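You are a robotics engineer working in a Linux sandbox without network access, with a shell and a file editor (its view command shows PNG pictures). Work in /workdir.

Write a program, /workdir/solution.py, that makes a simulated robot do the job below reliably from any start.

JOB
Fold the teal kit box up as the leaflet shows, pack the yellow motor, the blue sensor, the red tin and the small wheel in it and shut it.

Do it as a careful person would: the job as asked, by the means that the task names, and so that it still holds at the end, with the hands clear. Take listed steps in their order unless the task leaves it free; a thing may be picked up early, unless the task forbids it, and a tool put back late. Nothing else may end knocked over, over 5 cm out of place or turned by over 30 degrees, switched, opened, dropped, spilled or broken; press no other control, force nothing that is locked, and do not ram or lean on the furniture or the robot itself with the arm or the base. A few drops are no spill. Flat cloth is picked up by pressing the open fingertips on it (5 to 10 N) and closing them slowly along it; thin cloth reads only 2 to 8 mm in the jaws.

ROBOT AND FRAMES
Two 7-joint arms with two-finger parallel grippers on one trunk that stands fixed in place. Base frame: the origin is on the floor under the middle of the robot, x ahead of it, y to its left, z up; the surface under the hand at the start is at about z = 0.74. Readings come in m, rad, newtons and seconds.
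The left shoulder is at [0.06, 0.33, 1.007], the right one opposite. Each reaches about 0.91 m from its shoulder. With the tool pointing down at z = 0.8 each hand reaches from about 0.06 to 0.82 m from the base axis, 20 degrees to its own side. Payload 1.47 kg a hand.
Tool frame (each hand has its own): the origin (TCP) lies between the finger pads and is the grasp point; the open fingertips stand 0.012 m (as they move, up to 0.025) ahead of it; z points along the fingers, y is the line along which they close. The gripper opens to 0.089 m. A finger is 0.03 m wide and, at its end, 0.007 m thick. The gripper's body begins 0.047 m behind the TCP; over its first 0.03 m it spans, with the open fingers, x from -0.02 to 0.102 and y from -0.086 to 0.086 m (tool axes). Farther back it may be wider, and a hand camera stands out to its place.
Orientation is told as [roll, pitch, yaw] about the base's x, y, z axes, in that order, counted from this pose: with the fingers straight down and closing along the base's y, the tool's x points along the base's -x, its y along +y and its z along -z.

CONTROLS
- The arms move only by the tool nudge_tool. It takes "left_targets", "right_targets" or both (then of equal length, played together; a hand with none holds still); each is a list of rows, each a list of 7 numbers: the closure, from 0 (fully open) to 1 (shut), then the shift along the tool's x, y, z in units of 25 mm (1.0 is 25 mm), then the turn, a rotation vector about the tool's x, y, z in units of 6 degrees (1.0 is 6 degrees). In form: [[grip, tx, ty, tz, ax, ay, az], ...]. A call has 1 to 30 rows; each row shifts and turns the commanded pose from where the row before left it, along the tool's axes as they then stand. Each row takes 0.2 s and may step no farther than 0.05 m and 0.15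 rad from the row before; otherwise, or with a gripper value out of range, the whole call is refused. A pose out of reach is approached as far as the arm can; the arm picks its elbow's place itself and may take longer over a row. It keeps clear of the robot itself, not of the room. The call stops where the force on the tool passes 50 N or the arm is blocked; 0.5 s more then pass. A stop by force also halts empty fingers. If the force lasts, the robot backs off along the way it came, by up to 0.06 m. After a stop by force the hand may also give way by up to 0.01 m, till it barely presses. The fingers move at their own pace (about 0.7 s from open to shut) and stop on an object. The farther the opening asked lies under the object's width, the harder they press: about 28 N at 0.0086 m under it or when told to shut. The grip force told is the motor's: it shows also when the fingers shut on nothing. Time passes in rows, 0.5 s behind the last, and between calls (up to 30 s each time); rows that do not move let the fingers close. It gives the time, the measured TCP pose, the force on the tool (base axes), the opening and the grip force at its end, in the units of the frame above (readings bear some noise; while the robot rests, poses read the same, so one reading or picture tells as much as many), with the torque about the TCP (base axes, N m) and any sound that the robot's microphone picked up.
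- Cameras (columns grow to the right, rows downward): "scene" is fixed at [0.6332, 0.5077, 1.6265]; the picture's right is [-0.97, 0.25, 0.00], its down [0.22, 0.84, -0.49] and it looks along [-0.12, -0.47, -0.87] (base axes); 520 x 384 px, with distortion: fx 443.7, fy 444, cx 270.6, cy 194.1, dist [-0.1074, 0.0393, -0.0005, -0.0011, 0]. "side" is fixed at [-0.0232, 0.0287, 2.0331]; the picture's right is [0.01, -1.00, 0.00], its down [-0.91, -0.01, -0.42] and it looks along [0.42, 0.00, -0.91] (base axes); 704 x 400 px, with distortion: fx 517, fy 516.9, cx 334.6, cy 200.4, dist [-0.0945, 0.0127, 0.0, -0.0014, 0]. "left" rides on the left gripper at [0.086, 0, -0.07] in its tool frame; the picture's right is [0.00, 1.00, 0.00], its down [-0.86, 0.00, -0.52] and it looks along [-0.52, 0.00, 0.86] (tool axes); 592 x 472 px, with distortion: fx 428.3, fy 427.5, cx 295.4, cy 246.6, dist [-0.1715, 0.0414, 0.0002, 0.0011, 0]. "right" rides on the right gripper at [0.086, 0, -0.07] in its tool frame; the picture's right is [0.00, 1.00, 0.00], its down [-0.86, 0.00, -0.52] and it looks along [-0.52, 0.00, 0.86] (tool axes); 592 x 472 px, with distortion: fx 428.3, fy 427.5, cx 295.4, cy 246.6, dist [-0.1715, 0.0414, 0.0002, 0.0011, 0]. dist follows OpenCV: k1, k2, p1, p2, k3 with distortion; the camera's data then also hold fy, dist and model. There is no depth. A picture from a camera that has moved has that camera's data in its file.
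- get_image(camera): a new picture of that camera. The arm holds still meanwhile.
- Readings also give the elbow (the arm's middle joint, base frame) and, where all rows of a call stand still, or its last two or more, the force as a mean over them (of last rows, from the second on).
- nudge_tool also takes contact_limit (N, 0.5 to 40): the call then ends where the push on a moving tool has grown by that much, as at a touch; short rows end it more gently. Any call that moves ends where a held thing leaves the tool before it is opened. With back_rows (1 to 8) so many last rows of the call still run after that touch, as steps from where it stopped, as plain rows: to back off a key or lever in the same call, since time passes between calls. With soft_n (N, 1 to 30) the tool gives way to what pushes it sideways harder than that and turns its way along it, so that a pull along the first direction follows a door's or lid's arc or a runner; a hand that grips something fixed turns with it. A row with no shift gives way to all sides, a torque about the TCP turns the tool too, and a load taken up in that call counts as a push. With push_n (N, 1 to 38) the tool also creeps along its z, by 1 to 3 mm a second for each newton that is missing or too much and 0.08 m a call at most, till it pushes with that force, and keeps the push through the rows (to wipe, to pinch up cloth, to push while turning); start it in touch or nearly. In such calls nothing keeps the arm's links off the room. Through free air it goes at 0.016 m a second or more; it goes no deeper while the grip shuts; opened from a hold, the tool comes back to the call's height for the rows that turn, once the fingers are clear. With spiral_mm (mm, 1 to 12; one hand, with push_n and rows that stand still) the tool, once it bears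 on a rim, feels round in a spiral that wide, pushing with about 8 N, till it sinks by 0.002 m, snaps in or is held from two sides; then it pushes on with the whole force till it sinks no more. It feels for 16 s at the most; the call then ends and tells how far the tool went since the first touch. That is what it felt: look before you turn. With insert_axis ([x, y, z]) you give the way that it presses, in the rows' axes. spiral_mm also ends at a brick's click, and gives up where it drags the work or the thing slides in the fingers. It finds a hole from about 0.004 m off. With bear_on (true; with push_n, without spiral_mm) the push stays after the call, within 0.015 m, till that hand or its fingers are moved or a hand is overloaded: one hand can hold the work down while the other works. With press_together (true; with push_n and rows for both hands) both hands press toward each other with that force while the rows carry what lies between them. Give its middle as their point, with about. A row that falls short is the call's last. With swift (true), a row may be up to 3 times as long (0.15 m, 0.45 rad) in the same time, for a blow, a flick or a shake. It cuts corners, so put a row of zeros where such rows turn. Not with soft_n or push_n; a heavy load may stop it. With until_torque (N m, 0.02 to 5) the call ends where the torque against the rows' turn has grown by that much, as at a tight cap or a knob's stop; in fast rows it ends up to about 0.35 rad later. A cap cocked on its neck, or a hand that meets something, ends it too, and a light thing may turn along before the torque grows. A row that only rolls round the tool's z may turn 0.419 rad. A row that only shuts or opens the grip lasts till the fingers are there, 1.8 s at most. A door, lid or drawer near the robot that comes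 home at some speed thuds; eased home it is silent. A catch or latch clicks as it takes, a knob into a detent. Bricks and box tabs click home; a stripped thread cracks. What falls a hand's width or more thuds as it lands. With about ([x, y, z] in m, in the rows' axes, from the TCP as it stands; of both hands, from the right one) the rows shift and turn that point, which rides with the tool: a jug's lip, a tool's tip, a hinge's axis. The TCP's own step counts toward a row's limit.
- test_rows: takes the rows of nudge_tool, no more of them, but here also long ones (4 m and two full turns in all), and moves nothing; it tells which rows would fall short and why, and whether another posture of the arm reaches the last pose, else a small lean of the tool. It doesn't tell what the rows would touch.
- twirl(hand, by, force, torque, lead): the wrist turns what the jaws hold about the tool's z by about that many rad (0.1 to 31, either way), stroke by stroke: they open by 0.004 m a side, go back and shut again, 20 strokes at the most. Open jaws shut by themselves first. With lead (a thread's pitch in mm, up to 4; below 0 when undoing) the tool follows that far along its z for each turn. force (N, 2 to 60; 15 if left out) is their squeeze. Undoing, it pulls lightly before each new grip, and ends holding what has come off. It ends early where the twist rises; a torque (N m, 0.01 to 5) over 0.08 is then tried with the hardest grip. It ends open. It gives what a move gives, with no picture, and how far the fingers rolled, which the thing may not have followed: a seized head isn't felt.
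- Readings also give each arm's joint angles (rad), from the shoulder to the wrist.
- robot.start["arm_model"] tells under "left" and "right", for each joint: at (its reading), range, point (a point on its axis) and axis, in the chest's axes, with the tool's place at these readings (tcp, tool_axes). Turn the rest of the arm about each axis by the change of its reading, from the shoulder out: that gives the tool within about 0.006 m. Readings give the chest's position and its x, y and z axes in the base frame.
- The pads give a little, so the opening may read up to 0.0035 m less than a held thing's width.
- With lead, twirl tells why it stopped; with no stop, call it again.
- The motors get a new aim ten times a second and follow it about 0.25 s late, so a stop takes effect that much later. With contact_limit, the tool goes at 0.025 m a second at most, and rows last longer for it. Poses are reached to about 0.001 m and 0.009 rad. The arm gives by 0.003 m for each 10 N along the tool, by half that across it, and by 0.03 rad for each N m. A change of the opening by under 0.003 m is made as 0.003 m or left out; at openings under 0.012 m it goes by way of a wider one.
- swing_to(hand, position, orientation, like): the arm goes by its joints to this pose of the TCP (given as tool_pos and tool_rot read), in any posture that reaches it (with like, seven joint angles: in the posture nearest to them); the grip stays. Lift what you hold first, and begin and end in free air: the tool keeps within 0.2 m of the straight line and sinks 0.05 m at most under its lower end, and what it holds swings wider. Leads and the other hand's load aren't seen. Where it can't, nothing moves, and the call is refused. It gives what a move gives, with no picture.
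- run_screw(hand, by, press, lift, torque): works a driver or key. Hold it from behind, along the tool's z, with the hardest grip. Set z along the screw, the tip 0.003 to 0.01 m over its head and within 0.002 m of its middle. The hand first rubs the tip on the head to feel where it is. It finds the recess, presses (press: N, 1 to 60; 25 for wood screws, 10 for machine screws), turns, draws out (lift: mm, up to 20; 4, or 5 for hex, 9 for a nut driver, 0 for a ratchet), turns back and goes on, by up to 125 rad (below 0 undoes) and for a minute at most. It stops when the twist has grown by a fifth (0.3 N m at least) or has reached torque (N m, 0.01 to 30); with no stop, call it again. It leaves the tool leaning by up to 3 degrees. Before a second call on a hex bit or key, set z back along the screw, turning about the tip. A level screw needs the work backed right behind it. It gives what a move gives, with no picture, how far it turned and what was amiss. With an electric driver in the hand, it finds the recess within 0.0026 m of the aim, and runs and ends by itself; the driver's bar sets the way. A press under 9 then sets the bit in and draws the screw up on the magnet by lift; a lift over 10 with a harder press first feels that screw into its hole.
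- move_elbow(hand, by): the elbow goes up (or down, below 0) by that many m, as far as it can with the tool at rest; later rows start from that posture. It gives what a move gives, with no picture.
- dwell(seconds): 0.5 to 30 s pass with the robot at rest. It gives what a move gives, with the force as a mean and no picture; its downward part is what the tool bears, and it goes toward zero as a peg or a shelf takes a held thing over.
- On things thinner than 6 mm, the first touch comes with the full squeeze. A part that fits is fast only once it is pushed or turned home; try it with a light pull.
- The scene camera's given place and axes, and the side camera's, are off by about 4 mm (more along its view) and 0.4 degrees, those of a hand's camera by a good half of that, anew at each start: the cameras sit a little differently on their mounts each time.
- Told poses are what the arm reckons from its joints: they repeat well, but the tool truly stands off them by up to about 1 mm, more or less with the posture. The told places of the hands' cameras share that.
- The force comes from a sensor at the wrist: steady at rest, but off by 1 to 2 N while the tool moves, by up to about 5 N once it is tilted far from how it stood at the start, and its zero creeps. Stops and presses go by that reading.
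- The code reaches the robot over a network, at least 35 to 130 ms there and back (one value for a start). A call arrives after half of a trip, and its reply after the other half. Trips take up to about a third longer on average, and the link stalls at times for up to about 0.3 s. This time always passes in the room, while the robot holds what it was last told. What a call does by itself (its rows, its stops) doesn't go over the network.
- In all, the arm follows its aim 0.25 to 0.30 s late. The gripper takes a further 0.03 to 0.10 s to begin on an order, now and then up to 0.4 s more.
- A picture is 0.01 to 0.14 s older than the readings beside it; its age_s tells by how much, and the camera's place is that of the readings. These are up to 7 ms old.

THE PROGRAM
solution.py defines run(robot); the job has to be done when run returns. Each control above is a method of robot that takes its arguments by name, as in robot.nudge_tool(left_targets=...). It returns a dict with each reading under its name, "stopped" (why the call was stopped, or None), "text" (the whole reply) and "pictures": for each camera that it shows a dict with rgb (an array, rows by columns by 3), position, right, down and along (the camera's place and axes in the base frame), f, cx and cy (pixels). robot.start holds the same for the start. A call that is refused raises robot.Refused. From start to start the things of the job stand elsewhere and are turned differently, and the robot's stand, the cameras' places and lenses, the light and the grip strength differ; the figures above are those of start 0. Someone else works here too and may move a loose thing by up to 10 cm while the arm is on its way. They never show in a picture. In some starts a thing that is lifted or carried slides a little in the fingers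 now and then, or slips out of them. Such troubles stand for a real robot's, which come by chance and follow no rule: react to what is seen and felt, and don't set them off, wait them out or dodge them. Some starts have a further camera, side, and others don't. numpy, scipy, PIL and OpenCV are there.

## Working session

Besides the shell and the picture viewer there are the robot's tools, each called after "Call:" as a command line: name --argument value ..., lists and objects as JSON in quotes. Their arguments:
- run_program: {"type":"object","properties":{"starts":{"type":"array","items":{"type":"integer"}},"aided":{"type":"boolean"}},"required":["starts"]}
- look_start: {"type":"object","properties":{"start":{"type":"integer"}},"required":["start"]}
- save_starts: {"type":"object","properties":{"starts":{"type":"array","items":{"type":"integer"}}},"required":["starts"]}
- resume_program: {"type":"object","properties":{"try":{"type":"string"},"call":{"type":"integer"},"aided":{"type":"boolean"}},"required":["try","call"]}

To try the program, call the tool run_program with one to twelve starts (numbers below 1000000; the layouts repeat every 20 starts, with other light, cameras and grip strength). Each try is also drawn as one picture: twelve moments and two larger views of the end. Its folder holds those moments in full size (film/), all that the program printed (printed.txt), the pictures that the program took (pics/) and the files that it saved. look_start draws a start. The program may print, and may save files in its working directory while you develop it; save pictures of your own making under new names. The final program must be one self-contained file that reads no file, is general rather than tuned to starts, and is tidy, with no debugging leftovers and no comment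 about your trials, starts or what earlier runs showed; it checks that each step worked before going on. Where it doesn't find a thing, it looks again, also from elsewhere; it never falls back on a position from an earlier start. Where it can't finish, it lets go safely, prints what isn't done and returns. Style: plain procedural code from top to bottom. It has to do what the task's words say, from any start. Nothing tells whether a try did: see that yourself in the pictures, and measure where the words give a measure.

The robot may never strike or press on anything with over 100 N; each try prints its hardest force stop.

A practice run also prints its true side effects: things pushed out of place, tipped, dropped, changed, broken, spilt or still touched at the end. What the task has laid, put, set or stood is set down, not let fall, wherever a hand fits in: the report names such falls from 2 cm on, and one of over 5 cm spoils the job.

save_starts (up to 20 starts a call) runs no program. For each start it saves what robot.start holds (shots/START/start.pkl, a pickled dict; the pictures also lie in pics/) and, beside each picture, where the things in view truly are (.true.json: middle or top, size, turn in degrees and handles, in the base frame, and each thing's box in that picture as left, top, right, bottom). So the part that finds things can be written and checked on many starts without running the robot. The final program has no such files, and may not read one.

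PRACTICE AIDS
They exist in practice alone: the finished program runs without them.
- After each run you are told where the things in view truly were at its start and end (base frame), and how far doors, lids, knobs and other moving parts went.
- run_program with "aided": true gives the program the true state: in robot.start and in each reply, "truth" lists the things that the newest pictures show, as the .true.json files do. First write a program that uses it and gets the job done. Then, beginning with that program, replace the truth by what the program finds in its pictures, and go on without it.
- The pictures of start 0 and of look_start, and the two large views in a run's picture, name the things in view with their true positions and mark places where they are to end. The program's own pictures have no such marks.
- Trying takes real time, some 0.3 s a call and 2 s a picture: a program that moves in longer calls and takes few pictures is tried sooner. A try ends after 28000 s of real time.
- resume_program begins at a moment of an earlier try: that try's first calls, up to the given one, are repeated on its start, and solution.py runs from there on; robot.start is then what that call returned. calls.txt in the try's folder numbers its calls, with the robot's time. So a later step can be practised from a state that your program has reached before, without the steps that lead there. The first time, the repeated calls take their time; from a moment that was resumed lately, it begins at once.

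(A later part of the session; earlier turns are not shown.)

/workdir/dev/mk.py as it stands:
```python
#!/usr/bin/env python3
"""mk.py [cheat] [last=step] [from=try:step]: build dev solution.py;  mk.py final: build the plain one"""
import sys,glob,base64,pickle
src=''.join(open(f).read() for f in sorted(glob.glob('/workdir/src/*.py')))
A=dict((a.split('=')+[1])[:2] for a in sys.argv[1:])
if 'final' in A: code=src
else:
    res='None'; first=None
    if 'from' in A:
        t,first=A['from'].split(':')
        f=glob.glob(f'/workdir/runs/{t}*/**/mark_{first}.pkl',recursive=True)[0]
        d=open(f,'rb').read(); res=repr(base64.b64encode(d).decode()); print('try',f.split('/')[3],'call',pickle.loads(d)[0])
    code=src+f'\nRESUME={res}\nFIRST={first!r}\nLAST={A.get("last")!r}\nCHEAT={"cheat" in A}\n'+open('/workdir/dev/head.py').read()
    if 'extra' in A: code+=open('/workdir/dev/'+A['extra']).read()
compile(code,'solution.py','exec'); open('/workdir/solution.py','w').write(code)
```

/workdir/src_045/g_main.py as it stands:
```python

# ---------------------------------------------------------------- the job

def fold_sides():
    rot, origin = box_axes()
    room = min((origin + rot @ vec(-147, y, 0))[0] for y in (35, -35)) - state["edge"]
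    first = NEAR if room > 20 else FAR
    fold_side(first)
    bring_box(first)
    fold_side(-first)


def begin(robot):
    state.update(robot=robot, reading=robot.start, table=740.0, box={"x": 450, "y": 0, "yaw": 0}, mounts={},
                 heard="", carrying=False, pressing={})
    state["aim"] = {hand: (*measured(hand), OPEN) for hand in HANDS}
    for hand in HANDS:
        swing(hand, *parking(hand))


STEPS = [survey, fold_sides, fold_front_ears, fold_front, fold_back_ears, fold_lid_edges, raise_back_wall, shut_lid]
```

```bash
cd /workdir && cat src/f_pack.py src/g_main.py dev/head.py
```

```text
# ---------------------------------------------------------------- packing and shutting

INSIDE_VIEW = (0, 50, 200, 90)
SEARCH_VIEWS = [(30, 280, 280, 90), INSIDE_VIEW, (-80, 260, 240, 90), (170, 280, 240, 90), (30, 400, 280, 90)]
CARRY_HEIGHT = 72


def note_parts(view):
    """Keep the places of the parts that a view shows, and give their names."""
    seen = {name: found for name in PARTS if (found := find_part(view, name))}
    state["parts"].update(seen)
    return seen.keys()


def part_pose(name):
    """Where a part was last seen, in the box frame."""
    axes, origin = box_axes()
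    middle, heading = state["parts"][name]
    return axes.T @ (middle - origin), heading - state["box"]["yaw"]


def past_walls(places):
    """How far places lie outside the box's walls; below zero inside."""
    return np.max(np.abs(places[..., :2]) - (SIDE_X, 77), -1)


def seek_part(name):
    """Find a part and end with the left hand over it."""
    for spot in [None, *SEARCH_VIEWS]:
        seen = note_parts(look(LEFT, *spot)) if spot else state["parts"]
        for _ in range(3):
            if name not in seen:
                break
            place, _ = part_pose(name)
            seen = note_parts(look(LEFT, place[0], max(place[1] - 10, 40), 130, 90))
            if name in seen and np.linalg.norm(part_pose(name)[0] - place) < 20:
                return
    raise Setback(f"the {name} was not found")


def finger_room(name, heading):
    """How far the open fingers round a part stay from the walls and from the other parts."""
    middle, _ = part_pose(name)

    def corners(*offsets):
        return np.array([middle + along * toward(heading) + s * (PARTS[name][3] / 2 + offset) * toward(heading + 90)
                         for along in (-15, 0, 15) for s in (1, -1) for offset in offsets])
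    room = np.min(np.sign(past_walls(middle)) * past_walls(corners(6, 34)))
    for other in state["parts"].keys() - {name}:
        centre, axis = part_pose(other)
        length, width = PARTS[other][2:4]
        offsets = corners(6, 18) - centre
        spine = np.clip(offsets @ toward(axis), (width - length) / 2, (length - width) / 2)
        room = min(room, np.linalg.norm(offsets - np.outer(spine, toward(axis)), axis=1).min() - width / 2)
    return room


def grip_heading(name):
    """A long part is taken across its width, a round one where the fingers have room."""
    if name in (MOTOR, SENSOR):
        return (part_pose(name)[1] + 30) % 180 - 30
    return max(range(0, 151, 15), key=lambda heading: min(finger_room(name, heading), 8) - abs(heading - 90) / 50)


def check_grip(name):
    if not 0.55 * PARTS[name][3] < opening(LEFT) < PARTS[name][3] + 4:
        raise Setback(f"the {name} is not in the hand")


def set_down(name, place, heading):
    """Carry a part level to a place, lower it until it rests, and only then let go."""
    travel(LEFT, station(place + CARRY_HEIGHT * Z, upright(heading), 0), CARRY_HEIGHT)
    check_grip(name)
    if not move(LEFT, station(place - 4 * Z, upright(heading), 0), step=3, contact_limit=4) or fingertip(LEFT)[2] > 32:
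        raise Setback(f"the {name} has no footing there")
    state["carrying"] = None
    set_grip(LEFT, PARTS[name][3] + 12)
    rise(LEFT)


def packed(name):
    """Whether a part lies inside, clear of where the lid's wings and flap come down."""
    middle, heading = part_pose(name)
    length, width = PARTS[name][2:4]
    reach = np.abs(toward(heading)[:2]) * (length - width) / 2 + width / 2
    return np.all(middle[:2] + reach < (88, 70)) and np.all(middle[:2] - reach > (-88, -80))


def pack(name):
    *_, width, goal = PARTS[name]
    bring_box(0)
    seek_part(name)
    place, heading = part_pose(name)[0], grip_heading(name)
    if packed(name) and finger_room(name, heading) < 0:
        return
    grip = place + (6 if past_walls(place) < 0 else 4) * Z
    travel(LEFT, station(grip, upright(heading), width + 12), CARRY_HEIGHT)
    move(LEFT, station(grip, upright(heading), width))
    set_grip(LEFT, 0)
    check_grip(name)
    state["carrying"] = (name, place, heading)
    del state["parts"][name]
    set_down(name, vec(*goal, 0), 90)
    locate(LEFT, INSIDE_VIEW)
    if name not in note_parts(state["view"]) or not packed(name):
        raise Setback(f"the {name} does not lie in the box")


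def shut_lid():
    """The right fingertips lie flat on the lid's root and roll it down, while the left hand tucks the flap in."""
    def on_root(wall):
        hinge = vec(0, BACK_Y - 53.1 * cos(wall), 1.3 + 53.1 * sin(wall))
        return station(hinge + turn(X, 35) @ vec(0, 20, 2), lean(-90, 35) @ upright(-90), 0, edge=-15)

    def roll(angle):
        position, rot, width = state["aim"][RIGHT]
        axes, origin = box_axes()
        pivot = origin + axes @ vec(0, BACK_Y, 56)
        rolled = axes @ turn(X, -angle) @ axes.T
        move(RIGHT, (pivot + rolled @ (position - pivot), rolled @ rot, width), step=1)

    def at_flap(y, tilt=0):
        return station(vec(0, y, 63 + tilt / 2), lean(90, tilt) @ upright(90), 0, edge=-15)
    bring_box(0)
    hold_rim(25)
    confirm_place(RIGHT, LID_VIEW, "back", "lid")
    move(RIGHT, station(vec(0, -260, 270), lean(-90, 35) @ upright(-90), 0))
    travel(RIGHT, on_root(20), 100)
    move(RIGHT, *[on_root(wall) for wall in np.linspace(30, 90, 13)], step=4)
    press(RIGHT, 18, 0.15 * Y)
    rise(LEFT, 66)
    move(LEFT, at_flap(120, 22), at_flap(115))
    roll(13)
    move(LEFT, at_flap(70), step=3)
    roll(12)
    move(LEFT, at_flap(100), step=3)
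    roll(9.5)
    wait(3)
    for hand in (RIGHT, LEFT):
        park(hand)
    state["box"].update(back=89, flap=88)
    confirm_fold(LEFT, (70, 0, 180, 0), "lid", 90, 87)



# ---------------------------------------------------------------- the job

STEPS = [  # what is to be done, how, and the panels that it moves
    ("find the blank", survey, []),
    ("fold the side walls up", fold_sides, ["near side", "far side"]),
    ("fold the front ears in", fold_front_ears, []),
    ("raise the front wall", raise_front_wall, ["front", "inner"]),
    ("lock the inner wall", lock_front_wall, ["front"]),
    ("fold the back ears in", fold_back_ears, []),
    ("fold the lid's wings and flap", fold_lid_edges, ["near wing", "far wing", "flap"]),
    ("raise the back wall", raise_back_wall, ["back", "lid"]),
    *[("pack the " + name, partial(pack, name), []) for name in PARTS],
    ("shut the lid", shut_lid, ["back", "lid"]),
]
TRIES = 4


def release(hand):
    """Let go of the box and take a hand up and away."""
    position, rot = measured(hand)
    if np.linalg.norm(position - parking(hand)[0]) < 10:
        return
    if hand not in state["pressing"] and fingertip(hand)[2] < 100:
        width = min(opening(hand) + 25, OPEN)
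        state["aim"][hand] = (position, rot, state["aim"][hand][2])
        move(hand, (position, rot, width), (position - 10 * rot[:, 2], rot, width), step=5)
    park(hand)


def let_go():
    """Put back what is carried and clear both hands; the one that pins the box leaves last."""
    if state["carrying"] and opening(LEFT) > 10:
        succeeds(set_down, *state["carrying"])
    state["carrying"] = None
    for hand in sorted(HANDS, key=lambda hand: hand in state["pressing"]):
        succeeds(release, hand)


def attempt(step, panels):
    """Do a step and clear the hands.  After a setback, look at the box anew and try again."""
    for _ in range(TRIES):
        done = succeeds(step)
        let_go()
        if done:
            return True
        if step is not survey:
            succeeds(locate, LEFT, OVERVIEW, *panels)
            let_go()
    return False


def run(robot):
    state.update(robot=robot, reading=robot.start, table=740.0, box={"x": 450, "y": 0, "yaw": 0}, mounts={},
                 parts={}, pressing={}, heard="", carrying=None, rolled=False, locked=False)
    state["aim"] = {hand: (*measured(hand), OPEN) for hand in HANDS}
    for number, (_, step, panels) in enumerate(STEPS):
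        if not attempt(step, panels):
            print("Not done:", "; ".join(what for what, *_ in STEPS[number:]))
            return
    print("The box is folded, packed and shut.")

import pickle, traceback, time
np.set_printoptions(precision=1, suppress=True, linewidth=200)
TRUE = {}
NAMES = {'left side':'far side','right side':'near side','left front ear':'far front ear','right front ear':'near front ear','left back ear':'far back ear','right back ear':'near back ear','front wall':'front','wall top':'rim','inner wall':'inner','back wall':'back','lid':'lid','lid flap':'flap','left lid wing':'far wing','right lid wing':'near wing'}
SHORT = {v: ''.join(w[0] for w in v.split()) if ' ' in v else v for v in NAMES.values()}
LOG = open('log.txt', 'w', buffering=1); SHOWN = {}; LOOKS = []; JMAX = {}
def true_box():
    b = TRUE['teal kit box']; A = [(0, 0)]; B = [np.array(b['centre'][:2]) * 1000]
    for n, k in {'back wall': (0, -81.6), 'front wall': (0, 81.6), 'left side': (94, 0.9), 'right side': (-94, 0.9)}.items():
        if n in TRUE and TRUE[n]['n'] == b['n'] and 'pivot' in TRUE[n]: A.append(k); B.append(np.array(TRUE[n]['pivot'][:2]) * 1000)
    A = np.array(A, float); B = np.array(B); a = A - A.mean(0); c = B - B.mean(0)
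    yaw = np.degrees(np.arctan2((a[:, 0] * c[:, 1] - a[:, 1] * c[:, 0]).sum(), (a * c).sum())) if len(A) > 3 else (b['yaw'] % 360) - 180
    o = B.mean(0) - turn(Z, yaw)[:2, :2] @ A.mean(0)
    return dict(x=o[0], y=o[1], yaw=yaw, **{v: TRUE[n]['now'] for n, v in NAMES.items() if n in TRUE})
def changes():
    if 'teal kit box' not in TRUE: return ''
    t = true_box(); b = state['box']
    s = ' d(%.0f,%.0f,%.1f)' % (t['x'] - b['x'], t['y'] - b['y'], t['yaw'] - b['yaw'])
    if TRUE['teal kit box']['tilt']: s += ' TILT%g' % TRUE['teal kit box']['tilt']
    for n, k in SHORT.items():
        if n in t and abs(t[n] - SHOWN.get(k, 0)) > 1.4: s += ' %s=%.0f' % (k, t[n]); SHOWN[k] = t[n]
    for n in PARTS:
        if n in TRUE:
            c = np.array(TRUE[n]['centre']) * 1000
            if np.linalg.norm(c - SHOWN.get(n, c + 9)) > 3:
                SHOWN[n] = c; axes, origin = box_axes(); s += ' %s%s y%.0f t%g' % (n.split()[-1], axes.T @ (c - origin), TRUE[n]['yaw'], TRUE[n]['tilt'])
    return s
class Spy:
    def __init__(s, robot, n): s.r = robot; s.n = n; s.start = robot.start; s.Refused = robot.Refused; s.see(robot.start)
    def see(s, r):
        for t in r.get('truth') or []: TRUE[t['name'].replace('teal kit box ', '')] = dict(t, n=s.n)
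    def __getattr__(s, name):
        def call(**kw):
            r = getattr(s.r, name)(**kw); s.n += 1; s.see(r)
            who = [f.name for f in traceback.extract_stack()[:-1] if f.filename.endswith('solution.py') and f.name not in ('nudge', 'run', 'call', 'wrapped', 'attempt', 'succeeds')]
            line = '%d %s' % (s.n, '>'.join(who[-3:]))
            if name not in ('get_image', 'test_rows'):
                old = state['reading']; state['reading'] = r
                for h in HANDS: JMAX[h] = np.maximum(JMAX.get(h, 0), np.abs(r[h + '_joint angles']))
                for h in HANDS:
                    if h + '_targets' in kw or kw.get('hand') == h or (name == 'dwell' and fingertip(h)[2] < 100):
                        line += ' %s%s F%s o%.0f' % (h[0], fingertip(h), force(h), opening(h))
                state['reading'] = old
                for l in r['text'].split('\n'):
                    if not any(l.startswith(k) for k in ('t:', 'left_', 'right_', 'chest', 'truth', 'stops so far')) and 'joints allow' not in l and 'as much as was asked' not in l and not ('contact_limit' in kw and "row's line" in l) and ('push_n' not in kw or 'limit' in l or 'heard' in l):
                        line += '\n   | ' + l[:230]
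            LOG.write(line + changes() + '\n')
            return r
        return call
_snap = snap
def snap(camera):
    picture = state['robot'].get_image(camera=camera)['pictures'][camera]
    LOOKS.append(dict(n=state['robot'].n, camera=camera, picture=picture, box=dict(state['box']), table=state['table'], mounts=dict(state['mounts']),
                      true=true_box() if 'teal kit box' in TRUE else None, items={k: v for k, v in TRUE.items() if k.split()[-1] in ('motor', 'sensor', 'tin', 'wheel')}))
    return prepare(picture, camera)
_locate = locate
def locate(hand, spot, *panels):
    before = dict(state['box']); moved = None
    try: moved = _locate(hand, spot, *panels)
    except Setback as e:
        if not CHEAT: raise
        LOG.write('  LOCATE FAILED %s\n' % e)
    LOOKS[-1]['panels'] = panels; b = state['box']
    s = '  LOCATE %d %d/%.3f' % (state['robot'].n, *agreement(prepare(LOOKS[-1]['picture'], LOOKS[-1]['camera']), b))
    if 'teal kit box' in TRUE:
        t = true_box()
        s += ' err(%.1f,%.1f,%.1f) ' % tuple(b[k] - t[k] for k in POSE_SPREAD) + ' '.join('%s %.0f/%.0f' % (SHORT[p], b[p], t.get(p, -99)) for p in panels)
        if CHEAT: state['box'] = {**b, **t}; moved = np.hypot(t['x'] - before['x'], t['y'] - before['y'])
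    else: s += ' box(%.0f,%.0f,%.1f) moved %.0f ' % (b['x'], b['y'], b['yaw'], moved) + ' '.join('%s %.0f' % (SHORT[p], b[p]) for p in panels)
    LOG.write(s + '\n')
    return moved
def mark(name):
    keep = {k: v for k, v in state.items() if k not in ('robot', 'reading', 'view')}
    keep['reading'] = {k: v for k, v in state['reading'].items() if k not in ('pictures', 'truth', 'arm_model')}
    keep['heard'] = ''
    pickle.dump((state['robot'].n, keep, TRUE), open('mark_%s.pkl' % name, 'wb'))
def key(step): return step.args[0].split()[-1] if hasattr(step, 'args') else step.__name__
_attempt, _run = attempt, run
def succeeds(action, *a):
    try: action(*a); return True
    except (Setback, state['robot'].Refused) as e:
        LOG.write('  SETBACK %s\n' % e); print(state['robot'].n, key(action), str(e)[:110]); return False
def attempt(step, panels):
    if RESUME and not SHOWN.get('resumed'):
        import base64
        SHOWN['resumed'] = 1; n, keep, T = pickle.loads(base64.b64decode(RESUME)); TRUE.update(T); state.update(keep); state['robot'].n = n
    mark(key(step)); LOG.write('== %s\n' % key(step))
    ok = _attempt(step, panels)
    LOG.write('  JOINTS max|j| %s\n' % {h: JMAX.pop(h, np.zeros(7))[[0, 1, 2, 3, 5, 6]] for h in HANDS})
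    if step is shut_lid and ok and TRUE:
        state['robot'].get_image(camera='scene'); wait(30); state['robot'].get_image(camera='scene'); wait(1)
    if step is survey and ok: LOG.write('  SURVEY table %.1f edge %.0f %s %s\n' % (state['table'], state['edge'], changes(), state['mounts']))
    return ok
def run(robot):
    names = [key(s[1]) for s in STEPS]
    STEPS[:] = STEPS[names.index(FIRST) if FIRST else 0:names.index(LAST) + 1 if LAST else None]
    try: _run(Spy(robot, 0))
    except Exception as e:
        LOG.write(traceback.format_exc()); print('CRASH', state['robot'].n, repr(e)[:200])
    pickle.dump(LOOKS, open('looks.pkl', 'wb'))
    if 'teal kit box' in TRUE: t = true_box(); LOG.write('ALL ' + ' '.join('%s=%.0f' % (k, t[n]) for n, k in SHORT.items() if n in t) + '\n')
```

```bash
cd /workdir && cat src/b_vision.py; python3 dev/mk.py; ls runs | tail -10
```

```text
# ---------------------------------------------------------------- pictures

MAP_X, MAP_Y = (50, 950), (-700, 650)
MOUNT_SPREAD = [2.5, 2.5, 2.5, 0.25, 0.25, 0.25]
POSE_SPREAD = {"x": 20, "y": 20, "yaw": 6}
TABLE_TINT = (1.15, 0.78)  # red and blue over green; the pictures are balanced on it


def prepare(picture, camera):
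    """A picture freed of lens distortion and colour cast, with its camera and its colour masks."""
    lens = np.array([[picture["f"], 0, picture["cx"]],
                     [0, picture.get("fy", picture["f"]), picture["cy"]], [0, 0, 1]])
    dist = np.array(picture.get("dist", np.zeros(5)), float)
    rgb = cv2.undistort(np.ascontiguousarray(picture["rgb"]), lens, dist)
    r, g, b = cv2.split(cv2.GaussianBlur(rgb.astype(np.float32), (0, 0), 0.8) + 1)
    table = (r > 1.2 * b) & (r > g) & (r > 50)
    light = 130
    if table.mean() > 0.05:
        light = np.median(g[table])
        r = r * np.clip(TABLE_TINT[0] / np.median((r / g)[table]), 0.88, 1.12)
        b = b * np.clip(TABLE_TINT[1] / np.median((b / g)[table]), 0.88, 1.12)
    masks = {"teal": (g > 1.25 * r) & (b > 0.65 * g) & (b < 1.35 * g) & (g > r + 10),
             "wood": (r > 1.05 * g) & (r < 1.5 * g) & (g > 1.08 * b) & (g < 1.9 * b) & (r > 40),
             "yellow": (g > 1.9 * b) & (r > 0.95 * g) & (r < 1.5 * g) & (g > 40),
             "blue": (b > 1.4 * g) & (b > 1.6 * r) & (b > 40),
             "red": (r > 1.9 * g) & (r > 1.6 * b) & (r > 50),
             "black": (r + g + b < 1.25 * light) & (g < 1.25 * r)}
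    view = {name: cv2.morphologyEx(mask.astype(np.uint8), cv2.MORPH_OPEN, np.ones((3, 3), np.uint8))
            for name, mask in masks.items()}
    return {**view, "rgb": (r, g, b), "lens": lens, "camera": camera,
            "place": 1000 * np.array(picture["position"], float),
            "axes": np.array([picture["right"], picture["down"], picture["along"]], float)}


def project(view, points):
    """Pixels of base-frame points, allowing for how the camera truly sits on its mount."""
    mount = state["mounts"].get(view["camera"], np.zeros(6))
    local = ((points - view["place"]) @ view["axes"].T - mount[:3]) @ turn(mount[3:], 1)
    local[..., 2] = np.maximum(local[..., 2], 1)
    return (local / local[..., 2:]) @ view["lens"][:2].T


def sample(image, pixels):
    """Values of an image at these pixels; zero outside it."""
    grid = np.clip(pixels, -9, 9999).astype(np.float32).reshape(-1, pixels.shape[-2], 2)
    values = cv2.remap(image.astype(np.float32), grid, None, cv2.INTER_LINEAR)
    return values.reshape(pixels.shape[:-1])


def from_above(view, image, cell, height=0):
    """An image laid out on a level plane: rows run along the base's x, columns along its y."""
    x, y = np.meshgrid(np.arange(*MAP_X, cell), np.arange(*MAP_Y, cell), indexing="ij")
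    return sample(image, project(view, np.dstack([x, y, np.full(x.shape, state["table"] + height)])))


def outline_points(step=6):
    """Points along the edges of both faces of every panel, each with a neighbour on its edge."""
    points = {}
    for name, (*_, outline) in PANELS.items():
        rows = []
        for a, b in zip(np.array(outline), np.roll(outline, -1, 0)):
            length = np.linalg.norm(b - a)
            count = int(length // step)
            for along in (np.arange(count) + 0.5) / max(count, 1):
                at = a + (b - a) * along
                rows += [[(*at, z), (*(at + (b - a) / length), z)] for z in (0, CARD)]
        points[name] = np.array(rows)
    return points


OUTLINES = outline_points()
CORNERS = {name: np.array([[(*c, 0), (*c, CARD)] for c in panel[3]]) for name, panel in PANELS.items()}


def place_model(box, points):
    """Base-frame places of points given on the panels of the flat blank."""
    rot, origin = box_axes(box)
    frames = panel_frames(box)
    return [(points[name] @ frames[name][0].T + frames[name][1]) @ rot.T + origin for name in points]


def draw_model(view, box):
    """The mask that the box would cover in a view."""
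    mask = np.zeros(view["teal"].shape, np.uint8)
    for panel in place_model(box, CORNERS):
        pixels = np.round(np.clip(project(view, panel), -9999, 9999) * 16).astype(np.int32)
        rims = np.concatenate([pixels, np.roll(pixels, -1, 0)[:, ::-1]], 1)
        for face in (pixels[:, 0], pixels[:, 1], *rims):
            cv2.fillPoly(mask, [np.ascontiguousarray(face)], 1, shift=4)
    return mask


def search_box(views, box, yaws, cell=4):
    """Rough pose of the box: where its footprint best covers teal and is ringed by bare table."""
    teal = sum(from_above(view, view["teal"], cell) for view in views)
    wood = sum(from_above(view, view["wood"], cell) for view in views)
    half = 360 // cell
    evidence = np.pad((teal - wood) / np.maximum(teal + wood, 1), half).astype(np.float32)
    found = []
    for yaw in yaws:
        shape = np.zeros((2 * half + 1, 2 * half + 1), np.uint8)
        for panel in place_model({**box, "x": 0, "y": 0, "yaw": yaw}, CORNERS):
            cv2.fillPoly(shape, [np.round(panel[:, 0, 1::-1] / cell + half).astype(np.int32)], 1)
        ring = cv2.dilate(shape, np.ones((9, 9), np.uint8)) - shape
        scores = cv2.matchTemplate(evidence, shape.astype(np.float32) - ring, cv2.TM_CCORR)
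        _, score, _, (col, row) = cv2.minMaxLoc(scores)
        found.append((score, MAP_X[0] + row * cell, MAP_Y[0] + col * cell, yaw))
    return {**box, **dict(zip(POSE_SPREAD, max(found)[1:]))}


def scan_fold(views, box, name):
    """Rough angle of a panel: the one that covers most teal and least table, near the expected one."""
    def merit(angle):
        covered = sum(np.sum(draw_model(view, {**box, name: angle}) * (view["teal"] - view["wood"].astype(int)))
                      for view in views)
        return covered - 4 * abs(angle - box.get(name, 0))
    return max([box.get(name, 0), *range(-40, 111, 8)], key=merit)


def match_edges(view, box, reach):
    """For the model's silhouette points: their numbers, normals and the card's edge seen along these."""
    points = np.concatenate(place_model(box, OUTLINES))
    pixels = project(view, points)
    at, tangent = pixels[:, 0], pixels[:, 1] - pixels[:, 0]
    normal = tangent[:, ::-1] * [1, -1] / (np.linalg.norm(tangent, axis=1, keepdims=True) + 1e-9)
    mask = draw_model(view, box)
    normal *= np.sign(sample(mask, at - 2 * normal) - sample(mask, at + 2 * normal))[:, None]
    size = view["teal"].shape[::-1]
    twin = np.arange(len(at)) ^ 1
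    clear = (sample(mask, at + 1.6 * normal) < 0.3) & (sample(mask, at + 7 * normal) < 0.1)
    facing = np.sum((points[:, 0] - points[twin, 0]) * (view["place"] - points[:, 0]), 1) > 0
    normal = np.where(clear[:, None], normal, normal[twin])
    index = np.flatnonzero((clear | clear[twin]) & facing & np.all((at > 6) & (at < np.subtract(size, 6)), 1))
    if len(index) == 0:
        return index, np.zeros((0, 2)), np.zeros((0, 2))
    at, normal = at[index], normal[index]
    steps = np.arange(-reach - 4, reach + 4.1, 0.5)
    line = at[:, None] + steps[:, None] * normal[:, None]
    r, g, _ = view["rgb"]
    teal, wood, redness = sample(view["teal"], line), sample(view["wood"], line), sample(r - g, line)
    crossing = (teal[:, :-16] > 0.5) & (wood[:, 16:] > 0.5)
    slope = (redness[:, 9:-7] - redness[:, 7:-9]) * crossing
    peak = np.argmax(slope * (1 - 0.5 * np.abs(steps[8:-8]) / reach), 1)
    weight = np.maximum(slope, 0) * (np.abs(np.arange(slope.shape[1]) - peak[:, None]) <= 3)
    offset = weight @ steps[8:-8] / (weight.sum(1) + 1e-9)
    seen = slope.max(1) > 2
    return index[seen], normal[seen], (at + offset[:, None] * normal)[seen]


def fit_box(views, box, panels=(), cameras=()):
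    """Fit the box's pose, these panels' angles and these cameras' mounts to the card's edges."""
    names = [*POSE_SPREAD, *panels]
    spread = np.array([*POSE_SPREAD.values(), *[15] * len(panels), *MOUNT_SPREAD * len(cameras)], float)
    values = first = np.array([box.get(name, 0) for name in names] + [0] * 6 * len(cameras), float)

    def adopt(trial):
        state["mounts"].update(zip(cameras, trial[len(names):].reshape(-1, 6)))
        return {**box, **dict(zip(names, map(float, trial)))}

    def misfit(trial):
        points = np.concatenate(place_model(adopt(trial), OUTLINES))[:, 0]
        errors = [np.sum((project(view, points[index]) - seen) * normal, 1)
                  for view, (index, normal, seen) in zip(views, matches)]
        return np.concatenate(errors + [2 * (trial - first) / spread])

    for reach in (24, 16, 10, 6, 4):
        matches = [match_edges(view, adopt(values), reach) for view in views]
        values = least_squares(misfit, values, loss="cauchy", f_scale=reach / 4, x_scale=spread,
                               max_nfev=8).x
    return adopt(values)


def agreement(view, box):
    """How many of the model's edge points are seen where they should be, and how much of it shows table."""
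    index, normal, seen = match_edges(view, box, 4)
    at = project(view, np.concatenate(place_model(box, OUTLINES))[index, 0])
    inside = cv2.erode(draw_model(view, box), np.ones((7, 7), np.uint8))
    return (int(np.sum(np.abs(np.sum((at - seen) * normal, 1)) < 2.5)),
            np.sum(inside & view["wood"]) / max(np.sum(inside), 1))


def fits(view, box):
    edges, bare = agreement(view, box)
    return edges >= 30 and bare < 0.03


def find_table_edge(views, cell=3):
    """The base x of the table's near edge, or None."""
    votes = []
    for view in views:
        wood = from_above(view, view["wood"], cell)
        light = from_above(view, view["rgb"][1], cell)
        known = from_above(view, np.maximum(view["wood"], view["teal"]), cell)
        inside = from_above(view, cv2.erode((view["rgb"][1] > 2).astype(np.uint8), np.ones((5, 5))), cell)
        step = (wood[4:] > 0.5) & (wood[2:-2] > 0.5) & (known[1:-3] <= 0.5) & (known[:-4] < 0.5) \
            & (inside[:-4] > 0.9) & (light[:-4] < 0.8 * light[4:])
        votes.append(step.sum(1))
    votes = np.convolve(np.sum(votes, 0), np.ones(3), "same")
    votes[(500 - MAP_X[0]) // cell:] = 0
    return MAP_X[0] + cell * (np.argmax(votes) + 1.5) if votes.max() > 40 else None



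def ear_angle(view, name):
    """The angle of an ear that is folded in, told by its bare top edge against the teal; else -20."""
    root, corner = (vec(*point, CARD / 2) for point in PANELS[name][3][1:3])
    edge = {name: np.linspace(0.7 * root + 0.3 * corner, corner, 20)}
    angles = np.arange(40, 140)
    lines = np.array([place_model({**state["box"], name: angle}, edge)[0] for angle in angles])
    r, g, _ = view["rgb"]
    redness = sample((r - g) / (r + g), project(view, lines)).mean(1)
    ridge = redness[10:-10] - np.maximum(redness[:-20], redness[20:])
    return float(angles[10 + np.argmax(ridge)]) if ridge.max() > 0.05 else -20.0


def find_part(view, name):
    """A part's middle on the table and the heading of its length, in the base frame; or None."""
    colour, height, *_ = PARTS[name]
    patch = (from_above(view, view[colour], 1, height) > 0.5).astype(np.uint8)
    patch = cv2.morphologyEx(patch, cv2.MORPH_CLOSE, np.ones((5, 5), np.uint8))
    outlines = [cv2.convexHull(c) for c in cv2.findContours(patch, cv2.RETR_EXTERNAL, cv2.CHAIN_APPROX_SIMPLE)[0]]
    for outline in sorted(outlines, key=cv2.contourArea, reverse=True):
        (col, row), size, angle = cv2.minAreaRect(outline)
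        middle = vec(MAP_X[0] + row, MAP_Y[0] + col, state["table"] + height)
        heading = (90 if size[0] > size[1] else 0) - angle
        ring = project(view, middle + 24 * np.array([toward(a) for a in range(0, 360, 15)]))
        tyre = sample(view["black"], ring).mean()
        if (not 600 < cv2.contourArea(outline) < 2400 or max(size) > 75 or middle[0] < state["edge"]
                or np.any((ring < 0) | (ring > view[colour].shape[::-1]))
                or name == WHEEL and tyre < 0.55 or name == MOTOR and tyre > 0.3):
            continue
        if name == MOTOR:
            # The middle lies off the yellow housing's, toward the end where the metal can hides the ground.
            ends = middle + np.outer((1, -1), np.linspace(26, 37, 12))[..., None] * toward(heading)
            ground = sample(view["wood"] | view["teal"], project(view, ends)).mean(1)
            middle += 7 * np.sign(ground[1] - ground[0]) * toward(heading)
        return middle - height * Z, heading
    return None
046_start5
046_start9
047_start0
047_start10
047_start6
047_start9
048_start13
048_start14
048_start5
048_start9
```

Call:
run_program --starts '[13,2,16,19]' --aided true

```text
start 13: the program ran to its end; ended at 1427 s after 627 calls; force stops 2, the hardest at 54 N; side effects: none; picture: runs/049_start13/film.png
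truly, at the start (base frame, m): teal kit box middle [0.441, 0.039, 0.741], turned 179.0 degrees; yellow motor middle [0.321, 0.273, 0.749], turned -61.0 degrees; teal kit box inside top [0.441, 0.037, 0.743], turned 179.0 degrees; blue sensor middle [0.409, 0.283, 0.749], turned -80.0 degrees; red tin middle [0.482, 0.338, 0.749], turned -111.0 degrees; small wheel middle [0.576, 0.325, 0.749], turned -59.0 degrees; teal kit box right side middle [0.32, 0.04, 0.741], turned to 0.0 degrees (shut 90.0, open 0.0); teal kit box back wall middle [0.44, -0.069, 0.741], turned to -0.0 degrees (shut 90.0, open 0.0); teal kit box right back ear middle [0.319, -0.068, 0.741], turned to 0.0 degrees (shut 90.0, open 0.0); teal kit box front wall middle [0.442, 0.147, 0.741], turned to -0.0 degrees (shut 90.0, open 0.0); teal kit box right front ear middle [0.321, 0.147, 0.741], turned to -0.0 degrees (shut 90.0, open 0.0); teal kit box wall top middle [0.442, 0.177, 0.741], turned to -0.0 degrees (shut 90.0, open 0.0); teal kit box left side middle [0.561, 0.038, 0.741], turned to 0.0 degrees (shut 90.0, open 0.0); teal kit box inner wall middle [0.442, 0.206, 0.741], turned to -0.0 degrees (shut 90.0, open 0.0); teal kit box left back ear middle [0.56, -0.07, 0.741], turned to 0.0 degrees (shut 90.0, open 0.0); teal kit box left front ear middle [0.562, 0.145, 0.741], turned to -0.0 degrees (shut 90.0, open 0.0)
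truly, at the end (base frame, m): teal kit box middle [0.421, -0.002, 0.741], turned -178.0 degrees; yellow motor middle [0.384, -0.034, 0.752], turned -89.0 degrees; teal kit box inside top [0.421, -0.004, 0.743], turned -178.0 degrees; blue sensor middle [0.383, 0.034, 0.752], turned -88.0 degrees; red tin middle [0.446, -0.038, 0.752], turned -111.0 degrees; small wheel middle [0.447, 0.025, 0.752], turned -59.0 degrees; teal kit box lid flap middle [0.424, -0.121, 0.948], turned to 55.3 degrees (shut 90.0, open 0.0); teal kit box lid middle [0.424, -0.128, 0.857], turned to 34.9 degrees (shut 90.0, open 0.0); teal kit box right lid wing middle [0.336, -0.111, 0.863], turned to 94.6 degrees (shut 90.0, open 0.0); teal kit box left lid wing middle [0.512, -0.106, 0.863], turned to 93.3 degrees (shut 90.0, open 0.0); teal kit box wall top middle [0.418, 0.076, 0.795], turned to 87.3 degrees (shut 90.0, open 0.0); teal kit box back wall middle [0.423, -0.102, 0.761], turned to 48.2 degrees (shut 90.0, open 0.0); teal kit box front wall middle [0.418, 0.08, 0.768], turned to 89.5 degrees (shut 90.0, open 0.0); teal kit box right back ear middle [0.358, -0.081, 0.767], turned to 91.9 degrees (shut 90.0, open 0.0); teal kit box inner wall middle [0.419, 0.072, 0.769], turned to 91.9 degrees (shut 90.0, open 0.0); teal kit box right front ear middle [0.354, 0.074, 0.767], turned to 89.6 degrees (shut 90.0, open 0.0)
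truly, parts that move: teal kit box right side turns from 90 (shut) to 0 (open) degrees: 0 at the start, 0 to 154.8 on the way, 91.1 at the end; teal kit box back wall turns from 90 (shut) to 0 (open) degrees: -0 at the start, -0.7 to 78.4 on the way, 48.2 at the end; teal kit box right back ear turns from 90 (shut) to 0 (open) degrees: 0 at the start, -59 to 160.2 on the way, 91.9 at the end; teal kit box front wall turns from 90 (shut) to 0 (open) degrees: -0 at the start, -0.1 to 90.6 on the way, 89.5 at the end; teal kit box right front ear turns from 90 (shut) to 0 (open) degrees: -0 at the start, -59 to 159.5 on the way, 89.6 at the end; teal kit box wall top turns from 90 (shut) to 0 (open) degrees: -0 at the start, -0.1 to 92.3 on the way, 87.3 at the end; teal kit box left side turns from 90 (shut) to 0 (open) degrees: 0 at the start, 0 to 152.8 on the way, 91 at the end; teal kit box inner wall turns from 90 (shut) to 0 (open) degrees: -0 at the start, -0 to 136.3 on the way, 91.9 at the end
43 fold_sides the left hand was stopped: stopped in row 3 (right hand): the force on the tool passed its limit at 50 N (the 
258 press_tabs the left hand was stopped: stopped in row 2 (right hand): the force on the tool passed its limit at 54 N (the 
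461 motor something is under the left hand
546 shut_lid something is under the right hand
569 shut_lid something is under the right hand
592 shut_lid something is under the right hand
615 shut_lid something is under the right hand
Not done: shut the lid

start 2: the program ran to its end; ended at 1340 s after 561 calls; force stops 0; side effects: none; picture: runs/049_start2/film.png
truly, at the start (base frame, m): teal kit box middle [0.442, -0.024, 0.741], turned 168.0 degrees; yellow motor middle [0.335, 0.234, 0.749], turned -100.0 degrees; teal kit box inside top [0.442, -0.026, 0.743], turned 168.0 degrees; blue sensor middle [0.413, 0.261, 0.749], turned -86.0 degrees; red tin middle [0.47, 0.241, 0.749], turned -79.0 degrees; small wheel middle [0.576, 0.239, 0.749], turned -102.0 degrees; teal kit box back wall middle [0.42, -0.13, 0.741], turned to -0.0 degrees (shut 90.0, open 0.0); teal kit box left side middle [0.56, -0.049, 0.741], turned to 0.0 degrees (shut 90.0, open 0.0); teal kit box left back ear middle [0.538, -0.154, 0.741], turned to 0.0 degrees (shut 90.0, open 0.0); teal kit box front wall middle [0.465, 0.082, 0.741], turned to -0.0 degrees (shut 90.0, open 0.0); teal kit box right side middle [0.324, 0.001, 0.741], turned to 0.0 degrees (shut 90.0, open 0.0); teal kit box right back ear middle [0.302, -0.104, 0.741], turned to 0.0 degrees (shut 90.0, open 0.0); teal kit box left front ear middle [0.583, 0.056, 0.741], turned to -0.0 degrees (shut 90.0, open 0.0); teal kit box wall top middle [0.471, 0.111, 0.741], turned to -0.0 degrees (shut 90.0, open 0.0); teal kit box lid middle [0.398, -0.231, 0.741], turned to 0.0 degrees (shut 90.0, open 0.0); teal kit box inner wall middle [0.477, 0.14, 0.741], turned to -0.0 degrees (shut 90.0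, open 0.0)
truly, at the end (base frame, m): teal kit box middle [0.416, 0.003, 0.741], turned -178.0 degrees; yellow motor middle [0.38, -0.031, 0.752], turned -88.0 degrees; teal kit box inside top [0.417, 0.001, 0.743], turned -178.0 degrees; blue sensor middle [0.379, 0.04, 0.752], turned -88.0 degrees; red tin middle [0.445, -0.032, 0.752], turned -79.0 degrees; small wheel middle [0.441, 0.03, 0.752], turned -102.0 degrees; teal kit box wall top middle [0.414, 0.081, 0.795], turned to 87.4 degrees (shut 90.0, open 0.0); teal kit box front wall middle [0.414, 0.085, 0.768], turned to 89.5 degrees (shut 90.0, open 0.0); teal kit box back wall middle [0.419, -0.08, 0.768], turned to 87.7 degrees (shut 90.0, open 0.0); teal kit box inner wall middle [0.414, 0.078, 0.769], turned to 91.8 degrees (shut 90.0, open 0.0); teal kit box lid flap middle [0.414, 0.073, 0.772], turned to 87.2 degrees (shut 90.0, open 0.0); teal kit box right front ear middle [0.35, 0.079, 0.767], turned to 89.6 degrees (shut 90.0, open 0.0); teal kit box right back ear middle [0.355, -0.077, 0.767], turned to 90.3 degrees (shut 90.0, open 0.0); teal kit box left front ear middle [0.478, 0.083, 0.768], turned to 89.6 degrees (shut 90.0, open 0.0); teal kit box left back ear middle [0.483, -0.073, 0.768], turned to 90.5 degrees (shut 90.0, open 0.0); teal kit box lid middle [0.417, -0.004, 0.794], turned to 92.5 degrees (shut 90.0, open 0.0)
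truly, parts that move: teal kit box back wall turns from 90 (shut) to 0 (open) degrees: -0 at the start, -0.3 to 90.6 on the way, 87.7 at the end; teal kit box left side turns from 90 (shut) to 0 (open) degrees: 0 at the start, 0 to 151.9 on the way, 90.6 at the end; teal kit box left back ear turns from 90 (shut) to 0 (open) degrees: 0 at the start, -48.6 to 160.7 on the way, 90.5 at the end; teal kit box front wall turns from 90 (shut) to 0 (open) degrees: -0 at the start, -0.1 to 90.6 on the way, 89.5 at the end; teal kit box right side turns from 90 (shut) to 0 (open) degrees: 0 at the start, 0 to 154.7 on the way, 91.1 at the end; teal kit box right back ear turns from 90 (shut) to 0 (open) degrees: 0 at the start, -58.6 to 158.4 on the way, 90.3 at the end; teal kit box left front ear turns from 90 (shut) to 0 (open) degrees: -0 at the start, -48.6 to 159.1 on the way, 89.6 at the end; teal kit box wall top turns from 90 (shut) to 0 (open) degrees: -0 at the start, -0 to 92 on the way, 87.4 at the end
438 sensor the left hand was stopped: stopped in row 14 (left hand): the held thing left the tool; the commanded pose is 
509 shut_lid something is under the right hand
The box is folded, packed and shut.

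start 16: the program ran to its end; ended at 1324 s after 584 calls; force stops 1, the hardest at 50 N; side effects: none; picture: runs/049_start16/film.png
truly, at the start (base frame, m): teal kit box middle [0.426, -0.076, 0.741], turned -168.0 degrees; yellow motor middle [0.276, 0.197, 0.749], turned -118.0 degrees; teal kit box inside top [0.426, -0.078, 0.743], turned -168.0 degrees; blue sensor middle [0.365, 0.218, 0.749], turned -98.0 degrees; red tin middle [0.426, 0.221, 0.749], turned -110.0 degrees; small wheel middle [0.525, 0.226, 0.749], turned -99.0 degrees; teal kit box right side middle [0.307, -0.101, 0.741], turned to 0.0 degrees (shut 90.0, open 0.0); teal kit box inner wall middle [0.391, 0.088, 0.741], turned to -0.0 degrees (shut 90.0, open 0.0); teal kit box front wall middle [0.403, 0.03, 0.741], turned to -0.0 degrees (shut 90.0, open 0.0); teal kit box right front ear middle [0.286, 0.004, 0.741], turned to -0.0 degrees (shut 90.0, open 0.0); teal kit box back wall middle [0.448, -0.182, 0.741], turned to -0.0 degrees (shut 90.0, open 0.0); teal kit box wall top middle [0.397, 0.059, 0.741], turned to -0.0 degrees (shut 90.0, open 0.0); teal kit box right back ear middle [0.33, -0.206, 0.741], turned to 0.0 degrees (shut 90.0, open 0.0); teal kit box left side middle [0.544, -0.051, 0.741], turned to 0.0 degrees (shut 90.0, open 0.0); teal kit box left front ear middle [0.522, 0.054, 0.741], turned to -0.0 degrees (shut 90.0, open 0.0); teal kit box left back ear middle [0.566, -0.157, 0.741], turned to 0.0 degrees (shut 90.0, open 0.0)
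truly, at the end (base frame, m): teal kit box middle [0.363, -0.002, 0.741], turned -178.0 degrees; yellow motor middle [0.325, -0.031, 0.752], turned -89.0 degrees; teal kit box inside top [0.363, -0.004, 0.743], turned -178.0 degrees; blue sensor middle [0.324, 0.033, 0.752], turned -89.0 degrees; red tin middle [0.39, -0.037, 0.752], turned -111.0 degrees; small wheel middle [0.387, 0.026, 0.752], turned -99.0 degrees; teal kit box lid flap middle [0.367, -0.127, 0.947], turned to 55.3 degrees (shut 90.0, open 0.0); teal kit box lid middle [0.367, -0.131, 0.856], turned to 33.4 degrees (shut 90.0, open 0.0); teal kit box left lid wing middle [0.454, -0.109, 0.863], turned to 93.8 degrees (shut 90.0, open 0.0); teal kit box right lid wing middle [0.278, -0.114, 0.863], turned to 93.1 degrees (shut 90.0, open 0.0); teal kit box wall top middle [0.361, 0.076, 0.795], turned to 86.8 degrees (shut 90.0, open 0.0); teal kit box back wall middle [0.366, -0.102, 0.761], turned to 47.7 degrees (shut 90.0, open 0.0); teal kit box front wall middle [0.361, 0.08, 0.768], turned to 89.5 degrees (shut 90.0, open 0.0); teal kit box left back ear middle [0.43, -0.078, 0.767], turned to 90.8 degrees (shut 90.0, open 0.0); teal kit box left front ear middle [0.425, 0.078, 0.767], turned to 89.6 degrees (shut 90.0, open 0.0); teal kit box inner wall middle [0.361, 0.073, 0.769], turned to 92.4 degrees (shut 90.0, open 0.0)
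truly, parts that move: teal kit box right side turns from 90 (shut) to 0 (open) degrees: 0 at the start, 0 to 153.2 on the way, 89.9 at the end; teal kit box inner wall turns from 90 (shut) to 0 (open) degrees: -0 at the start, -0 to 133.6 on the way, 92.4 at the end; teal kit box front wall turns from 90 (shut) to 0 (open) degrees: -0 at the start, -0.1 to 90.6 on the way, 89.5 at the end; teal kit box right front ear turns from 90 (shut) to 0 (open) degrees: -0 at the start, -53.6 to 161.3 on the way, 89.6 at the end; teal kit box back wall turns from 90 (shut) to 0 (open) degrees: -0 at the start, -0.4 to 79.7 on the way, 47.7 at the end; teal kit box wall top turns from 90 (shut) to 0 (open) degrees: -0 at the start, -0 to 91.5 on the way, 86.8 at the end; teal kit box right back ear turns from 90 (shut) to 0 (open) degrees: 0 at the start, -53.5 to 159.9 on the way, 90.6 at the end; teal kit box left side turns from 90 (shut) to 0 (open) degrees: 0 at the start, 0 to 153.9 on the way, 91.1 at the end
43 fold_sides the right hand was stopped: stopped in row 6 (left hand): the force on the tool passed its limit at 50 N (the 
503 shut_lid something is under the right hand
526 shut_lid something is under the right hand
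549 shut_lid something is under the right hand
572 shut_lid something is under the right hand
Not done: shut the lid

start 19: the program ran to its end; ended at 1385 s after 623 calls; force stops 2, the hardest at 51 N; side effects: none; picture: runs/049_start19/film.png
truly, at the start (base frame, m): teal kit box middle [0.46, -0.037, 0.741], turned 178.0 degrees; yellow motor middle [0.308, 0.222, 0.749], turned -72.0 degrees; teal kit box inside top [0.46, -0.039, 0.743], turned 178.0 degrees; blue sensor middle [0.389, 0.258, 0.749], turned -61.0 degrees; red tin middle [0.472, 0.203, 0.749], turned -99.0 degrees; small wheel middle [0.599, 0.248, 0.749], turned -128.0 degrees; teal kit box back wall middle [0.457, -0.145, 0.741], turned to -0.0 degrees (shut 90.0, open 0.0); teal kit box right back ear middle [0.336, -0.14, 0.741], turned to 0.0 degrees (shut 90.0, open 0.0); teal kit box left back ear middle [0.577, -0.149, 0.741], turned to 0.0 degrees (shut 90.0, open 0.0); teal kit box right side middle [0.34, -0.033, 0.741], turned to 0.0 degrees (shut 90.0, open 0.0); teal kit box lid middle [0.453, -0.248, 0.741], turned to 0.0 degrees (shut 90.0, open 0.0); teal kit box left side middle [0.581, -0.041, 0.741], turned to 0.0 degrees (shut 90.0, open 0.0); teal kit box right lid wing middle [0.343, -0.248, 0.741], turned to 0.0 degrees (shut 90.0, open 0.0); teal kit box left lid wing middle [0.563, -0.255, 0.741], turned to 0.0 degrees (shut 90.0, open 0.0); teal kit box front wall middle [0.464, 0.071, 0.741], turned to -0.0 degrees (shut 90.0, open 0.0); teal kit box wall top middle [0.465, 0.101, 0.741], turned to -0.0 degrees (shut 90.0, open 0.0)
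truly, at the end (base frame, m): teal kit box middle [0.416, -0.001, 0.741], turned -179.0 degrees; yellow motor middle [0.381, -0.029, 0.752], turned -90.0 degrees; teal kit box inside top [0.417, -0.003, 0.743], turned -179.0 degrees; blue sensor middle [0.379, 0.035, 0.752], turned -90.0 degrees; red tin middle [0.443, -0.038, 0.752], turned -99.0 degrees; small wheel middle [0.441, 0.025, 0.752], turned -128.0 degrees; teal kit box lid flap middle [0.418, -0.117, 0.948], turned to 55.5 degrees (shut 90.0, open 0.0); teal kit box lid middle [0.419, -0.126, 0.857], turned to 35.5 degrees (shut 90.0, open 0.0); teal kit box right lid wing middle [0.33, -0.108, 0.863], turned to 93.7 degrees (shut 90.0, open 0.0); teal kit box left lid wing middle [0.507, -0.105, 0.863], turned to 93.0 degrees (shut 90.0, open 0.0); teal kit box wall top middle [0.415, 0.077, 0.795], turned to 88.5 degrees (shut 90.0, open 0.0); teal kit box back wall middle [0.418, -0.101, 0.761], turned to 48.5 degrees (shut 90.0, open 0.0); teal kit box front wall middle [0.415, 0.081, 0.768], turned to 89.5 degrees (shut 90.0, open 0.0); teal kit box right back ear middle [0.353, -0.08, 0.768], turned to 91.8 degrees (shut 90.0, open 0.0); teal kit box inner wall middle [0.415, 0.073, 0.769], turned to 90.7 degrees (shut 90.0, open 0.0); teal kit box right front ear middle [0.351, 0.076, 0.768], turned to 89.6 degrees (shut 90.0, open 0.0)
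truly, parts that move: teal kit box back wall turns from 90 (shut) to 0 (open) degrees: -0 at the start, -0.6 to 77.7 on the way, 48.5 at the end; teal kit box right back ear turns from 90 (shut) to 0 (open) degrees: 0 at the start, -55.7 to 161 on the way, 91.8 at the end; teal kit box left back ear turns from 90 (shut) to 0 (open) degrees: 0 at the start, -56 to 158.2 on the way, 90 at the end; teal kit box right side turns from 90 (shut) to 0 (open) degrees: 0 at the start, 0 to 153.9 on the way, 90.3 at the end; teal kit box lid turns from 90 (shut) to 0 (open) degrees: 0 at the start, -0.4 to 65.3 on the way, 35.5 at the end; teal kit box left side turns from 90 (shut) to 0 (open) degrees: 0 at the start, 0 to 154 on the way, 91.1 at the end; teal kit box right lid wing turns from 90 (shut) to 0 (open) degrees: 0 at the start, 0 to 156.6 on the way, 93.7 at the end; teal kit box left lid wing turns from 90 (shut) to 0 (open) degrees: 0 at the start, 0 to 155.7 on the way, 93 at the end
42 fold_sides the left hand was stopped: stopped in row 4 (right hand): the force on the tool passed its limit at 50 N (the 
257 press_tabs the left hand was stopped: stopped in row 1 (right hand): the force on the tool passed its limit at 51 N (the 
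488 tin the left hand was stopped: stopped in row 4 (left hand): the held thing left the tool; the commanded pose is n
489 set_down the red tin is not in the hand
542 shut_lid something is under the right hand
565 shut_lid something is under the right hand
588 shut_lid something is under the right hand
611 shut_lid something is under the right hand
Not done: shut the lid
```

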